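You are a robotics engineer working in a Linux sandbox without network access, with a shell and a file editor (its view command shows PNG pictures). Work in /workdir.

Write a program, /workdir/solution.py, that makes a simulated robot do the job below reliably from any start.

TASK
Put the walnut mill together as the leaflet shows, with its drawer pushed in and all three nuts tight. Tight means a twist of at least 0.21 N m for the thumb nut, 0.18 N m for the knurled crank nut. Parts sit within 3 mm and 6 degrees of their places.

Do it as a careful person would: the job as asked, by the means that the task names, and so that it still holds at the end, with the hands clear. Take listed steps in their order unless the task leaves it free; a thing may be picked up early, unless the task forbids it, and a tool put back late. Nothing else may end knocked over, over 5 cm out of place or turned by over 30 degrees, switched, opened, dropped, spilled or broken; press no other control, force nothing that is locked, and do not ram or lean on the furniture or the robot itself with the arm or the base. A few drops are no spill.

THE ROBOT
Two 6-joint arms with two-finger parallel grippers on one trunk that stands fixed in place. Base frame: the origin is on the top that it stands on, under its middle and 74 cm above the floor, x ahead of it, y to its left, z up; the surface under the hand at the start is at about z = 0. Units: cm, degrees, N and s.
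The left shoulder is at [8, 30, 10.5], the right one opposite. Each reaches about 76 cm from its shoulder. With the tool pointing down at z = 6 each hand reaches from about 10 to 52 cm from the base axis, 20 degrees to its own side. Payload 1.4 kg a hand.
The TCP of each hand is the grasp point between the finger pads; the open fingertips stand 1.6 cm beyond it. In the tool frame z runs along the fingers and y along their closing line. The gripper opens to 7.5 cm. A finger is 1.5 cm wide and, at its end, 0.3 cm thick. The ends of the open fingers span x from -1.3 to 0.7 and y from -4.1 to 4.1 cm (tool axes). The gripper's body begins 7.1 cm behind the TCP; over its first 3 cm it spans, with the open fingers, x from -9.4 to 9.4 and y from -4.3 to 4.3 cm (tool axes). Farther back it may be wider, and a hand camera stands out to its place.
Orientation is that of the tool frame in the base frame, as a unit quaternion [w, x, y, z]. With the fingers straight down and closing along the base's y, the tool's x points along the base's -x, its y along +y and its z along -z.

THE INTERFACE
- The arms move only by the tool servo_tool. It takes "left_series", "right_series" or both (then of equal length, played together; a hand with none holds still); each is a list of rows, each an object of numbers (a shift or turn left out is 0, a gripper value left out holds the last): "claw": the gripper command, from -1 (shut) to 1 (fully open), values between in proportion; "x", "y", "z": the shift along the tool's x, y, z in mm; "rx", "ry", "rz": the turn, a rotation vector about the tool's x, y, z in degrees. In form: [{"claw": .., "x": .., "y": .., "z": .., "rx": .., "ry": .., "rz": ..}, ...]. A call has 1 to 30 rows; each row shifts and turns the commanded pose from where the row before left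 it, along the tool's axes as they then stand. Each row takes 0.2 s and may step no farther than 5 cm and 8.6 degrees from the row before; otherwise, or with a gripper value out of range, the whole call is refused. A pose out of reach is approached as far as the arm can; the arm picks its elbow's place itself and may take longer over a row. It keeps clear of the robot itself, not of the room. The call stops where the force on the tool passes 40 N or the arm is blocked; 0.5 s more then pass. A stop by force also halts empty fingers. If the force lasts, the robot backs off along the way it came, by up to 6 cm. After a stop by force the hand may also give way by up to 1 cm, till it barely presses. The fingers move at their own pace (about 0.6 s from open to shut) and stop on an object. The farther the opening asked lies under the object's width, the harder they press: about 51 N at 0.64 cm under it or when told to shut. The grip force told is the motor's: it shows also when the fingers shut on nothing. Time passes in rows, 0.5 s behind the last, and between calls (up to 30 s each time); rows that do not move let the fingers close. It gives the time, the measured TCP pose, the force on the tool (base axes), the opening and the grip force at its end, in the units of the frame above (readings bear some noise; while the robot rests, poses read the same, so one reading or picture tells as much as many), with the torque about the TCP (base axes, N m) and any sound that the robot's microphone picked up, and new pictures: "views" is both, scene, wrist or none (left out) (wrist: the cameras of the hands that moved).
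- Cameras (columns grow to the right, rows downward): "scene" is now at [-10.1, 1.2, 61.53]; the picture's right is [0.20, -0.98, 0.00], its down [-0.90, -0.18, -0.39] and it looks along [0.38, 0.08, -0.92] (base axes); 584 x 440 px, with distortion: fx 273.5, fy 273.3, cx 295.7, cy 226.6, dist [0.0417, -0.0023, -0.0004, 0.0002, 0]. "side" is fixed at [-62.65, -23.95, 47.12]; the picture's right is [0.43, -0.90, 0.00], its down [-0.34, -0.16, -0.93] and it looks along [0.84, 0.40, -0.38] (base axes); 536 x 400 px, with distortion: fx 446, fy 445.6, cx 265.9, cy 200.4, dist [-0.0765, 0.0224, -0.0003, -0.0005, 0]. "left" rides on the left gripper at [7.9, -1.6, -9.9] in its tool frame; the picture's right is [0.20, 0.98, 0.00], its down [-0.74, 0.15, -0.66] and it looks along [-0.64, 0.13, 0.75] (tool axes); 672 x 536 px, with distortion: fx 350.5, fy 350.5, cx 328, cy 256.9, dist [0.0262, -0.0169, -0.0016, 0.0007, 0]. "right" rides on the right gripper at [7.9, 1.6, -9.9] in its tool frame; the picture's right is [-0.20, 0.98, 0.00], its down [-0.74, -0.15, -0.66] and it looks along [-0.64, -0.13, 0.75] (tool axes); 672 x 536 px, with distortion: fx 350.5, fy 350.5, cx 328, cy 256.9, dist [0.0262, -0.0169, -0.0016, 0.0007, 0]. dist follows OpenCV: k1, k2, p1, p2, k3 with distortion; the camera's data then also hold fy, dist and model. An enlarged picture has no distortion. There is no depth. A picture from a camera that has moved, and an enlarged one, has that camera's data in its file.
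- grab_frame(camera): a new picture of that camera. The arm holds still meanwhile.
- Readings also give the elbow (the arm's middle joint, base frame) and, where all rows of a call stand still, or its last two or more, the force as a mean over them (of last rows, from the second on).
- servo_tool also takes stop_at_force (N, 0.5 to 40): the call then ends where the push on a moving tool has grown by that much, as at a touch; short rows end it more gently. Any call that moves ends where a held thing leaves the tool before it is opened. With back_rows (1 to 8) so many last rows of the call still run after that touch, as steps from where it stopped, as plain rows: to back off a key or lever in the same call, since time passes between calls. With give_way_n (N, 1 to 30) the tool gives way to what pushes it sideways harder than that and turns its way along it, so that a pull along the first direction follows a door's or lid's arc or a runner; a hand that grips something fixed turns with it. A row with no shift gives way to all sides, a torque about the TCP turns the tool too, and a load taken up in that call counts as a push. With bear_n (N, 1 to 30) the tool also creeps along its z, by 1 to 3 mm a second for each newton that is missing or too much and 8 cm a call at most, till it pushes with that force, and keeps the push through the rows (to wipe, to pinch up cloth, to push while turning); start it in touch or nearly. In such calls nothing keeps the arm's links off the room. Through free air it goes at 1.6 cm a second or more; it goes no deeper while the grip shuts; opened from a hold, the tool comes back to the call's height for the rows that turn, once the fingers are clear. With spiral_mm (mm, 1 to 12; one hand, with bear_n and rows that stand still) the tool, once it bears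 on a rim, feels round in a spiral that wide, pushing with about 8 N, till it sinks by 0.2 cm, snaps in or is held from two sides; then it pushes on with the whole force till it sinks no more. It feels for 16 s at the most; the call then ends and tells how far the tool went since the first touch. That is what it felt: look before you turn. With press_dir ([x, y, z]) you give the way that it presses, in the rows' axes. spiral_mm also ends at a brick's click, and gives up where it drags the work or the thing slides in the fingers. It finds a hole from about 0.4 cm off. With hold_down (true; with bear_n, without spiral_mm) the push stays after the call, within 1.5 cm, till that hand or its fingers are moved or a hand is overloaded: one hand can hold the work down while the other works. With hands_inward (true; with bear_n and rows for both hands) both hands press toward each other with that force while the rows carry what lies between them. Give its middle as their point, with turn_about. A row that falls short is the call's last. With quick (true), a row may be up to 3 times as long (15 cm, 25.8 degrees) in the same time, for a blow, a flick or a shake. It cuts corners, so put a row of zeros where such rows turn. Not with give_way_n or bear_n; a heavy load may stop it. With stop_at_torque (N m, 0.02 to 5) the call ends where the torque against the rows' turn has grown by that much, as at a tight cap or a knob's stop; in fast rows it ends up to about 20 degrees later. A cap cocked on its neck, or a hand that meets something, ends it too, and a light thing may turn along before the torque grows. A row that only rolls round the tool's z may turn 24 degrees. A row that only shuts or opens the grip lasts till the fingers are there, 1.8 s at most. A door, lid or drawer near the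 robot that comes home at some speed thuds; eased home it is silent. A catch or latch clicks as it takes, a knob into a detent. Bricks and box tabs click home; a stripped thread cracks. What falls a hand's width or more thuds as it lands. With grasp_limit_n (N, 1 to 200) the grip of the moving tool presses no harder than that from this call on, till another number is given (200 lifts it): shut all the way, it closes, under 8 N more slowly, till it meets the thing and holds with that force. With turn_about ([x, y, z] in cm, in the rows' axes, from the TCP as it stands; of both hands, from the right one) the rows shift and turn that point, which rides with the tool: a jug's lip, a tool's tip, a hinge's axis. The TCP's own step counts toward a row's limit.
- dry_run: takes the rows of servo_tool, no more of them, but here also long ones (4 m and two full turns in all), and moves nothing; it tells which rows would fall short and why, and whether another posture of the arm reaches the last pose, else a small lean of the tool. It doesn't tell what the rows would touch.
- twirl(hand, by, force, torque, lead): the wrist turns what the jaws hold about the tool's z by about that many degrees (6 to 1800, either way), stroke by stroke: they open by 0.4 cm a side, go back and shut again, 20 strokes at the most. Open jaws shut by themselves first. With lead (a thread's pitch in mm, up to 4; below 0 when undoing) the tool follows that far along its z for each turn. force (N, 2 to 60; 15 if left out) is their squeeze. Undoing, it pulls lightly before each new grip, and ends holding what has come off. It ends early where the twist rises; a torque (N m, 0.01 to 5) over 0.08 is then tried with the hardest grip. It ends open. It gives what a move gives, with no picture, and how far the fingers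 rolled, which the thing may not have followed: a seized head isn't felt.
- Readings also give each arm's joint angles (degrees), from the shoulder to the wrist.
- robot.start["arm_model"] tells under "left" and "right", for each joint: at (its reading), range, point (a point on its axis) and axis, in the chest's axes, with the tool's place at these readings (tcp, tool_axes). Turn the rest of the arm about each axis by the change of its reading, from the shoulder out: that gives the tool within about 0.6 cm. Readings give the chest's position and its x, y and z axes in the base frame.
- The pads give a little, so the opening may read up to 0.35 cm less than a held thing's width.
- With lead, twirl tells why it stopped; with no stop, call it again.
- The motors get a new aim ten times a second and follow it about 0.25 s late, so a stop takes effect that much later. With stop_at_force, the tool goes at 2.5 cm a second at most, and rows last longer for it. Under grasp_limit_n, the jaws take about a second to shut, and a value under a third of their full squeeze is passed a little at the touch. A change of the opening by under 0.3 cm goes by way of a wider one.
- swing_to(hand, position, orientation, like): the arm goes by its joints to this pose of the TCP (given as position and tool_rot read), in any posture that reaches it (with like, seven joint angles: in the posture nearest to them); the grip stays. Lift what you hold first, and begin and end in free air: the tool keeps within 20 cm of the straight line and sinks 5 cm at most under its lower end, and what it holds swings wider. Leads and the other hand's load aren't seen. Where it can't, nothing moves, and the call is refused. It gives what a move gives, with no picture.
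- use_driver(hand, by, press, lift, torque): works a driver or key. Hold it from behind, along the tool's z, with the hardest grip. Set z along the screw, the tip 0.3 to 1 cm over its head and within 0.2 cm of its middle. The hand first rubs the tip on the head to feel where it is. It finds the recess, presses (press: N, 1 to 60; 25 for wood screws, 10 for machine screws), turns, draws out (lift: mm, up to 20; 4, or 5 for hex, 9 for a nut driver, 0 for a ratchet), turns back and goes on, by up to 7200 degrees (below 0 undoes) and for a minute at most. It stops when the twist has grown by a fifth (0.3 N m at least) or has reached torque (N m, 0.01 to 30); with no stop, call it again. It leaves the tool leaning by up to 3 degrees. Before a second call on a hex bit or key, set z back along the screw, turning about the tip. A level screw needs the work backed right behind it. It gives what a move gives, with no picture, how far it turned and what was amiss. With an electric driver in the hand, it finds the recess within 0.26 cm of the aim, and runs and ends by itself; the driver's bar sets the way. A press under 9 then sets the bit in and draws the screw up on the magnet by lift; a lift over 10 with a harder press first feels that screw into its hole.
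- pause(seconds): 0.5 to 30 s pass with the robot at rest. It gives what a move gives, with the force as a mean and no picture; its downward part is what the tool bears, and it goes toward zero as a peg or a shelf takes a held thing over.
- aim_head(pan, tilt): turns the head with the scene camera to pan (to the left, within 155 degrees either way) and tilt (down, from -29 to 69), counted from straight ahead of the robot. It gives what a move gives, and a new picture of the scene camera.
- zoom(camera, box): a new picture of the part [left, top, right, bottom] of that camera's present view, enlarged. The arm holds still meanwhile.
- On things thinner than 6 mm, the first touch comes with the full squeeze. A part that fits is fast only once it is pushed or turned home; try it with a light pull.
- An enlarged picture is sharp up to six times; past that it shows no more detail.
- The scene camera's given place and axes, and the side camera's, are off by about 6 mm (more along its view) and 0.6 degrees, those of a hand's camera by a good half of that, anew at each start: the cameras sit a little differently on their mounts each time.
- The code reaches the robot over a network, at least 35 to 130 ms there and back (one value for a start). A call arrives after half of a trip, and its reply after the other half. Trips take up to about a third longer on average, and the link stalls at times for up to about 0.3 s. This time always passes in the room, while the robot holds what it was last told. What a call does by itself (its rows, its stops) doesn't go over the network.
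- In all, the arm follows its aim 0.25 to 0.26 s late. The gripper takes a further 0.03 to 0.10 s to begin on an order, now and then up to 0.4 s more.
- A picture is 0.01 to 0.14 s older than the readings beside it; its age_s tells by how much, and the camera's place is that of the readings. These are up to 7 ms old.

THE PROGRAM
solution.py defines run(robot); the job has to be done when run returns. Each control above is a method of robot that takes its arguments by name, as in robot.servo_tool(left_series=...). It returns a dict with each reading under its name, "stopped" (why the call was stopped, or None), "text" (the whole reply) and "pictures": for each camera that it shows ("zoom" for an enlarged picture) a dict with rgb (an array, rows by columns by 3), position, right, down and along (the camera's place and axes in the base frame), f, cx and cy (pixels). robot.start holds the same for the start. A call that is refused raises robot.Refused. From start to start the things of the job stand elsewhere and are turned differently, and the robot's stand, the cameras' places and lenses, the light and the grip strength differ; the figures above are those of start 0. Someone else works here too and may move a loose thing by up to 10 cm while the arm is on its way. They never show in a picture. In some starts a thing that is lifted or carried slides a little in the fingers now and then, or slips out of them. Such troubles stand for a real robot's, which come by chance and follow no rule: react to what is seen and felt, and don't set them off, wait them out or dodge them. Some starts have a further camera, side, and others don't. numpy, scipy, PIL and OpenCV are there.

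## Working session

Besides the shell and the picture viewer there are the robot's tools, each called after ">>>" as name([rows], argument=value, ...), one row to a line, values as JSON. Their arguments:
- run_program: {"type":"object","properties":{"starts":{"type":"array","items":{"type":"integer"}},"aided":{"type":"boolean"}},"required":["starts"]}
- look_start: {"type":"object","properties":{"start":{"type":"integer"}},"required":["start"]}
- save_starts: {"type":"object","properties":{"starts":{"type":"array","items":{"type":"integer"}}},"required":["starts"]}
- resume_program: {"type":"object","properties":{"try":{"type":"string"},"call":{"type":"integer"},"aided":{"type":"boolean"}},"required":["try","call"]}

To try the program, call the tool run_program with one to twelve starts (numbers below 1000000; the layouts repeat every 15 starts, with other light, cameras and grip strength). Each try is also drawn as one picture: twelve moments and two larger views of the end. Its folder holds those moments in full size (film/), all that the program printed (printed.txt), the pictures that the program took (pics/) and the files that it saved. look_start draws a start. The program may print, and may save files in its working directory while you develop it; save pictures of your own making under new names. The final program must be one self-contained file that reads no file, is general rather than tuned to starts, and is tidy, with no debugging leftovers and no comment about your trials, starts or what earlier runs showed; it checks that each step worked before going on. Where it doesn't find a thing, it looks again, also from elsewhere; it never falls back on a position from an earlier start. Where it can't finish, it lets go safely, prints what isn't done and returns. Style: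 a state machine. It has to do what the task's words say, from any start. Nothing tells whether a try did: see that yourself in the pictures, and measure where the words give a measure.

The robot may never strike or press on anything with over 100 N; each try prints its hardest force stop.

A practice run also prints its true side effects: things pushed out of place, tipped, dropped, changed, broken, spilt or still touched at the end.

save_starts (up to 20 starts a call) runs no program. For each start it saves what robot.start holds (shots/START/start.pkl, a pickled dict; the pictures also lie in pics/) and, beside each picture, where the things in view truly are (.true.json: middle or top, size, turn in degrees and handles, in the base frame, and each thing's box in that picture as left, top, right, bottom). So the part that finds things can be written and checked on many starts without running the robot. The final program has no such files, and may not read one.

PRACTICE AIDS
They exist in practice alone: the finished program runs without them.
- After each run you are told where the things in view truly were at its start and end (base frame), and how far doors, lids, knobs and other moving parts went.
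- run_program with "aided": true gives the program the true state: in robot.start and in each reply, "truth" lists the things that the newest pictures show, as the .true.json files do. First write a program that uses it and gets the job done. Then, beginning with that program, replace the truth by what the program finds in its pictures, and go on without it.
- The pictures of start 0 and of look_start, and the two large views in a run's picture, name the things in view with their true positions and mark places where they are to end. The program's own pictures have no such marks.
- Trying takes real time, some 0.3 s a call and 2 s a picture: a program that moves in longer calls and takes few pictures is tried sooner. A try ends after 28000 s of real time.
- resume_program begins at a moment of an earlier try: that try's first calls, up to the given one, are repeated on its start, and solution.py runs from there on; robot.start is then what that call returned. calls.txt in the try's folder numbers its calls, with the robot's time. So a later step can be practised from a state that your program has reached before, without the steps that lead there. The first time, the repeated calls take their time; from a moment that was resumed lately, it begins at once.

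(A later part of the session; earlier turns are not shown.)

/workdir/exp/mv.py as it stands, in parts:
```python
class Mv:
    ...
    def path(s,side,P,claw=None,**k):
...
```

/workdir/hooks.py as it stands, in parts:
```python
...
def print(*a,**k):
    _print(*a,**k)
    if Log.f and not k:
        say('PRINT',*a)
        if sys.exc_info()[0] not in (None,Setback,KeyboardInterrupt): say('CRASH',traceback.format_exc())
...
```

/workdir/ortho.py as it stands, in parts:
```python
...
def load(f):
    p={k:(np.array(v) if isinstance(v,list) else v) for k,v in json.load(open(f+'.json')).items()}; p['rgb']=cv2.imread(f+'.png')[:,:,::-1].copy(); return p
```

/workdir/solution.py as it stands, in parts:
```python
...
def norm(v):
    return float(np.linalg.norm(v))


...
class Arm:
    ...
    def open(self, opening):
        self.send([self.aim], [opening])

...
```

```bash
cd /workdir && cmp solution.py runs/041_start178/solution.py && echo "solution.py is the tried one"; cat > /tmp/meas2.py <<'EOF'
import numpy as np,math,glob,cv2,os,json
D={
165:[(28.7,9.9,-131),(28.9,9.8,-131),(30.6,8.3,49),(30.7,8.3,-156),(30.8,8.3),(30.6,8.4,49),(30.7,8.4),(32.5,4.6,-64),(27.1,4.3),(34.1,12.3),(30.7,8.4)],
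168:[(34.8,3.9,127),(34.6,3.7,127),(32.8,2.4,-53),(32.8,2.2,-2),(32.9,2.4),(32.8,2.3,-52),(32.8,2.2),(33.0,-2.0,-87),(36.0,-1.9),(29.6,6.6),(32.9,2.1)],
170:[(28.8,19.3,172),(28.8,19.0,172),(28.4,16.8,-9),(28.5,16.7,159),(28.4,16.8),(28.5,16.8,172),(28.5,16.7),(27.4,12.6,-106),(23.2,17.6),(33.6,16.0),(28.5,16.6)],
171:[(31.3,20.0,-98),(31.6,20.1,-98),(33.8,19.7,-98),(33.9,19.7,109),(33.9,19.8),(33.9,19.7,82),(33.9,19.7),(35.6,15.8,-67),(34.5,25.0),(33.1,14.5),(34.0,19.6)],
172:[(41.8,8.0,150),(41.8,7.8,150),(40.6,5.8,-30),(40.6,5.8,0),(40.7,5.8),(40.6,5.9,-31),(40.6,5.7),(40.9,1.5,-86),(36.0,8.5),(45.2,3.2),(40.6,5.7)],
173:[(16.1,13.7,-87),(16.3,13.7,-87),(18.6,13.8,-86),(18.6,13.9,91),(18.6,13.8),(18.6,13.9,-87),(18.6,13.9),(22.8,14.4,6),(18.2,19.1),(18.9,8.5),(18.7,14.0)],
174:[(30.5,10.0,50),(30.3,10.1,50),(28.6,11.6,50),(28.6,11.6,62),(28.6,11.5),(28.5,11.6,50),(28.6,11.6),(32.5,10.0,-23),(32.0,15.7),(25.2,7.6),(28.7,11.6)],
175:[(34.4,25.3,61),(34.2,25.5,62),(32.2,26.5,61),(32.3,26.6,75),(32.3,26.4),(32.2,26.6,-119),(32.3,26.6),(36.5,25.8,-11),(34.7,31.2),(29.6,21.9),(32.4,26.6)],
177:[(26.8,12.1,-139),(26.8,11.9,-139),(28.4,10.2,-139),(28.4,10.2,6),(28.4,10.2),(28.4,10.3,41),(28.4,10.2),(29.1,6.2,-81),(32.4,13.7),(24.4,6.8),(28.4,10.2)],
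178:[(40.2,-2.6,2),(40.1,-2.4,2),(40.1,-0.1,-179),(40.1,0.0,-20),(40.2,0.0),(40.1,-0.1,3),(40.1,0.0),(41.4,3.9,71),(34.8,-0.3),(45.4,0.1),(40.1,0.0)]}
w=lambda a,p:(a+p/2)%p-p/2
print('mm off the base: drawer ring spindle hopper bridge bushing nut nut | crank, crank nut off the base | the same off the spindle')
for s,v in D.items():
    x,y,t=v[0]; c,si=math.cos(math.radians(t)),math.sin(math.radians(t))
    loc=lambda p:np.array([c*(p[0]-x)+si*(p[1]-y),-si*(p[0]-x)+c*(p[1]-y)-2.5])
    hub=(v[7][0]-4.1*math.cos(math.radians(v[7][2])),v[7][1]-4.1*math.sin(math.radians(v[7][2])))
    N=lambda l:np.round([10*np.linalg.norm(a) for a in l],1)
    print(s,N([loc(v[1])-(0,-2.25)]+[loc(p) for p in v[2:7]]+[abs(loc(p))-(5.3,0) for p in v[8:10]]),N([loc(hub),loc(v[10])]),N([loc(p)-loc(v[3]) for p in (hub,v[10])]),'deg',w(v[2][2]-t,180),w(v[5][2]-t,180),w(v[7][2]-v[3][2],90))
ims=[]
for s in D:
    im=cv2.imread(sorted(glob.glob(f'runs/041_start{s}/film/*.png'))[-1]); im=cv2.resize(im,(400,300)); cv2.putText(im,str(s),(4,20),0,.7,(0,0,255),2); ims.append(im)
ims+=[ims[0]*0]*2
cv2.imwrite('/tmp/n.jpg',np.vstack([np.hstack(ims[i:i+4]) for i in range(0,12,4)]))
ims=[]
for f in sorted(glob.glob('runs/041_start171/pics/*zoom.json'),key=lambda f:int(os.path.basename(f).split('_')[0])):
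    j=json.load(open(f)); n=int(os.path.basename(f).split('_')[0])
    if n<260 and j['position'][0]>45:
        im=cv2.resize(cv2.imread(f[:-4]+'png'),(300,240)); cv2.putText(im,str(n),(4,20),0,.7,(0,0,255),2); ims.append(im)
ims=ims[:15]; ims+=[ims[0]*0]*(-len(ims)%5)
cv2.imwrite('/tmp/o.jpg',np.vstack([np.hstack(ims[i:i+5]) for i in range(0,len(ims),5)]))
EOF
python3 /tmp/meas2.py
```

```text
solution.py is the tried one
mm off the base: drawer ring spindle hopper bridge bushing nut nut | crank, crank nut off the base | the same off the spindle
165 [0.7 0.4 1.2 2.2 1.4 1.8 0.4 0.5] [1.2 1.8] [0.2 1. ] deg 0.0 0.0 2.0
168 [0.5 0.1 2.  1.  1.  2.  0.6 0.3] [3.  3.1] [1.1 1.4] deg 0.0 1.0 5.0
170 [0.6 0.6 1.3 0.6 0.5 1.3 0.4 1.3] [2.9 2.3] [1.6 1. ] deg -1.0 0.0 5.0
171 [1.4 0.5 1.3 1.9 1.3 1.3 1.  1.1] [2.4 2.3] [1.6 1.4] deg 0.0 0.0 4.0
172 [1.3 0.6 0.6 1.5 0.8 1.4 0.4 0.6] [2.5 1.4] [2.1 1. ] deg 0.0 -1.0 4.0
173 [0.5 0.3 0.7 0.3 0.7 0.7 1.2 0.5] [1.9 2. ] [1.4 1.4] deg 1.0 0.0 5.0
174 [0.6 0.2 0.2 1.1 0.9 0.2 0.3 0.6] [1.4 1.2] [1.3 1. ] deg 0.0 0.0 5.0
175 [0.8 0.2 1.2 1.4 0.9 1.2 1.  0.5] [2.7 2.1] [1.8 1. ] deg 0.0 0.0 4.0
177 [1.6 0.4 0.4 0.4 1.  0.4 0.4 0.8] [0.4 0.4] [0.8 0. ] deg 0.0 0.0 3.0
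178 [1.  0.1 1.  1.3 0.1 1.  0.2 0.2] [1.3 1. ] [0.4 0. ] deg -1.0 1.0 1.0
```

View /tmp/n.jpg

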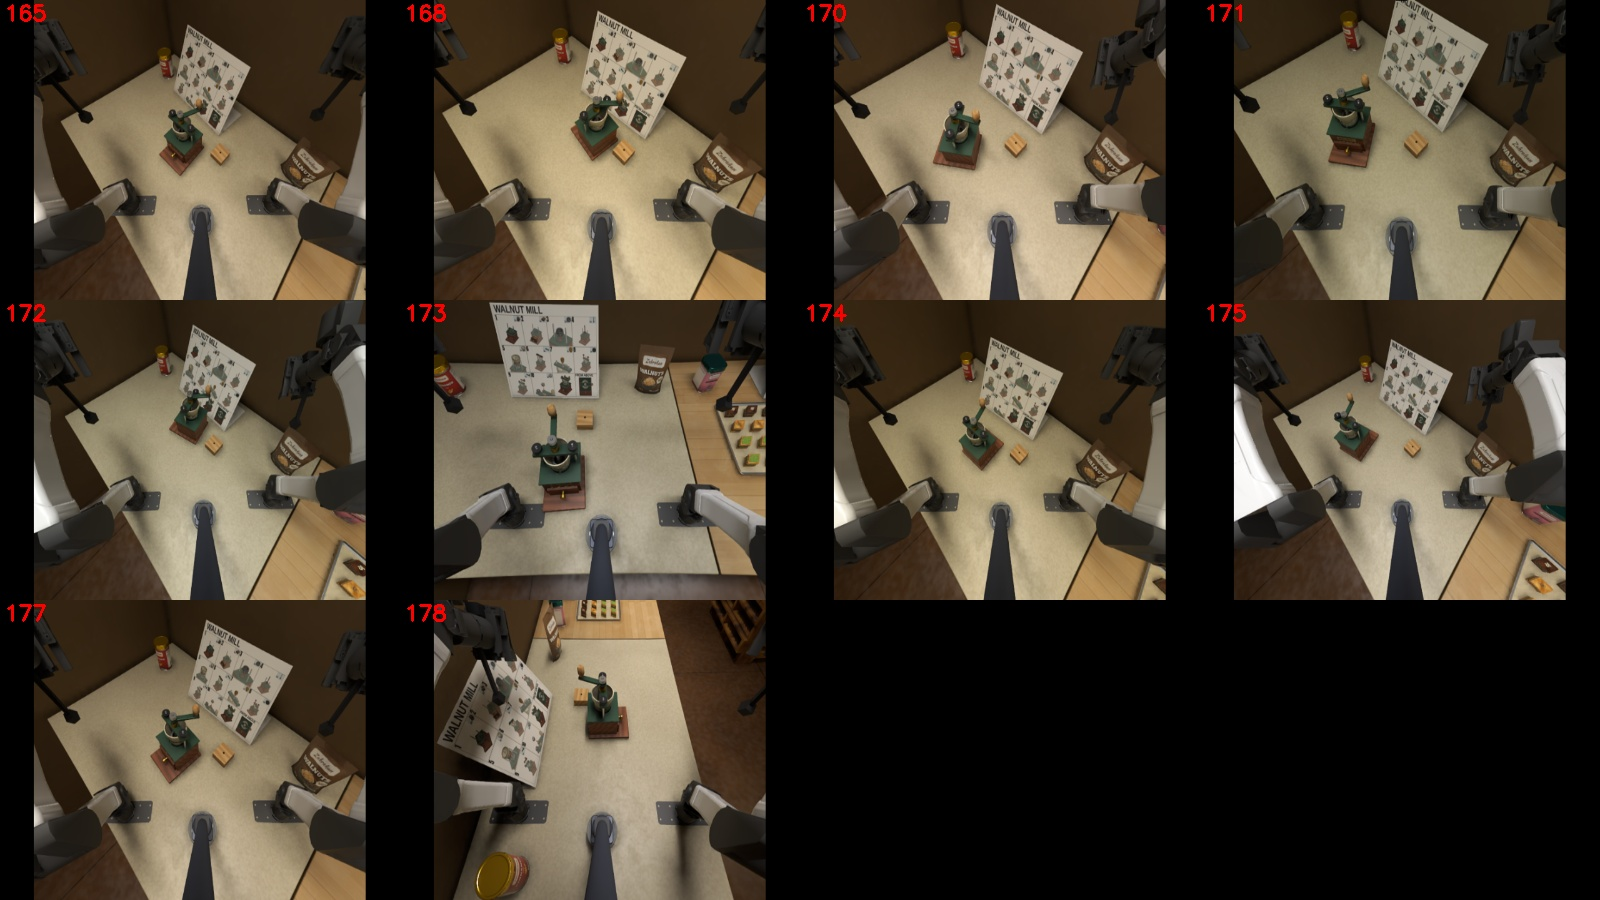

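View /tmp/o.jpg

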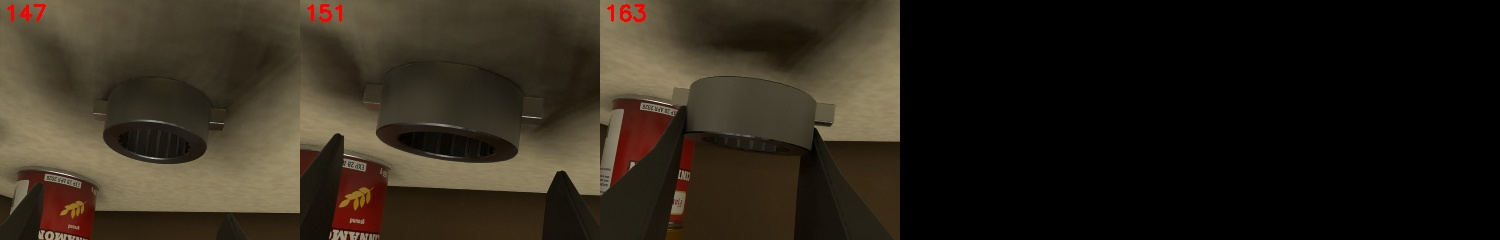

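```bash
cd /workdir && grep swing runs/041_*/calls.txt; python3 - <<'EOF'
import glob,json,cv2,numpy as np,os,itertools
d='runs/041_start171/'
L=[l.split() for l in open(d+'calls.txt')][:260]
print(' '.join(f"{g[0][0]}:{k[:2]}{len(g)}" for k,g in ((k,list(g)) for k,g in itertools.groupby(L,key=lambda l:l[3]))))
ims=[]
for f in sorted(glob.glob(d+'pics/*zoom.json'),key=lambda f:int(os.path.basename(f).split('_')[0])):
    j=json.load(open(f)); n=int(os.path.basename(f).split('_')[0])
    if 140<n<330 and j['position'][2]<40:
        im=cv2.resize(cv2.imread(f[:-4]+'png'),(260,208)); cv2.putText(im,str(n),(4,20),0,.7,(0,0,255),2); ims.append(im)
ims=ims[:12]; ims+=[ims[0]*0]*(-len(ims)%6)
cv2.imwrite('/tmp/o.jpg',np.vstack([np.hstack(ims[i:i+6]) for i in range(0,len(ims),6)]))
EOF
```

```text
runs/041_start168/calls.txt:237 318.6 s swing_to
runs/041_start171/calls.txt:168 245.8 s swing_to
runs/041_start171/calls.txt:200 293.6 s swing_to
runs/041_start178/calls.txt:692 1017.0 s swing_to
1:se1 2:zo1 3:se1 4:zo1 5:se2 7:zo1 8:se1 9:zo1 10:se1 11:ai1 12:gr1 13:ai1 14:gr1 15:ai1 16:gr2 18:zo22 40:ai1 41:gr1 42:zo1 43:ai1 44:gr1 45:zo1 46:ai1 47:gr1 48:ai1 49:gr1 50:ai1 51:gr1 52:se2 54:gr1 55:zo9 64:ai1 65:gr1 66:ai1 67:gr1 68:ai1 69:gr1 70:se1 71:zo2 73:gr1 74:se1 75:zo2 77:se4 81:zo1 82:gr1 83:se3 86:zo3 89:gr1 90:zo1 91:se2 93:zo1 94:gr1 95:zo1 96:se5 101:zo1 102:gr1 103:zo1 104:se2 106:zo2 108:gr1 109:se1 110:zo2 112:se11 123:zo2 125:gr1 126:se1 127:zo2 129:gr1 130:se1 131:zo2 133:se9 142:zo2 144:se2 146:zo2 148:gr1 149:se1 150:zo2 152:se4 156:zo2 158:se1 159:zo2 161:gr1 162:se1 163:zo2 165:se3 168:sw1 169:se4 173:gr1 174:zo10 184:ai1 185:gr1 186:ai1 187:gr1 188:ai1 189:gr1 190:se1 191:zo2 193:gr1 194:se1 195:zo2 197:se3 200:sw1 201:se4 205:gr1 206:zo10 216:ai1 217:gr1 218:ai1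 219:gr1 220:ai1 221:gr1 222:se2 224:zo2 226:gr1 227:se1 228:zo2 230:se3 233:zo2 235:se3 238:zo4 242:gr1 243:zo1 244:se2 246:zo3 249:se6 255:zo2 257:gr1 258:zo1 259:se2
```

View /tmp/o.jpg

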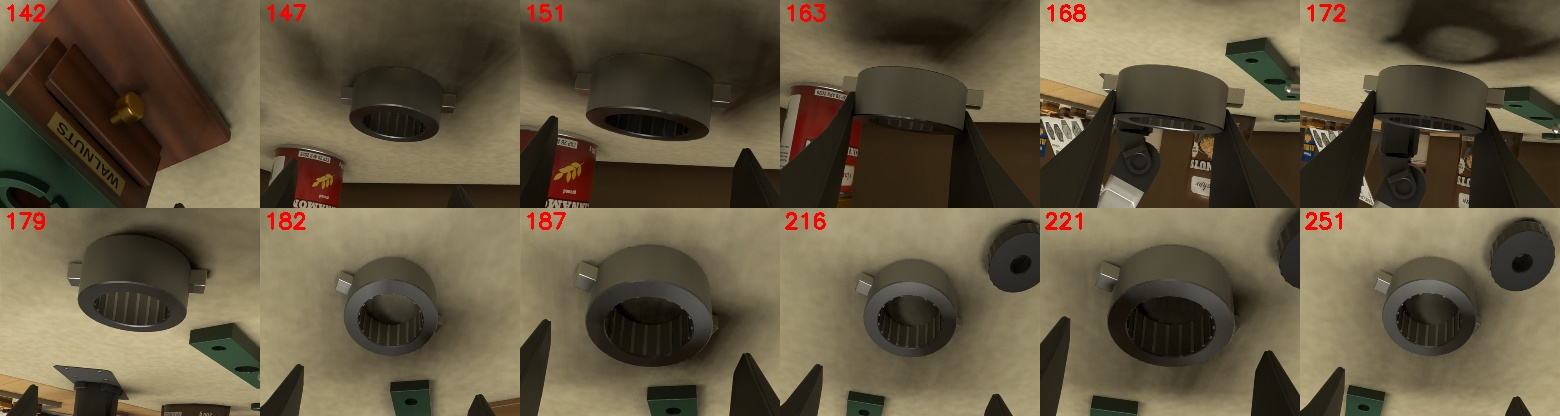

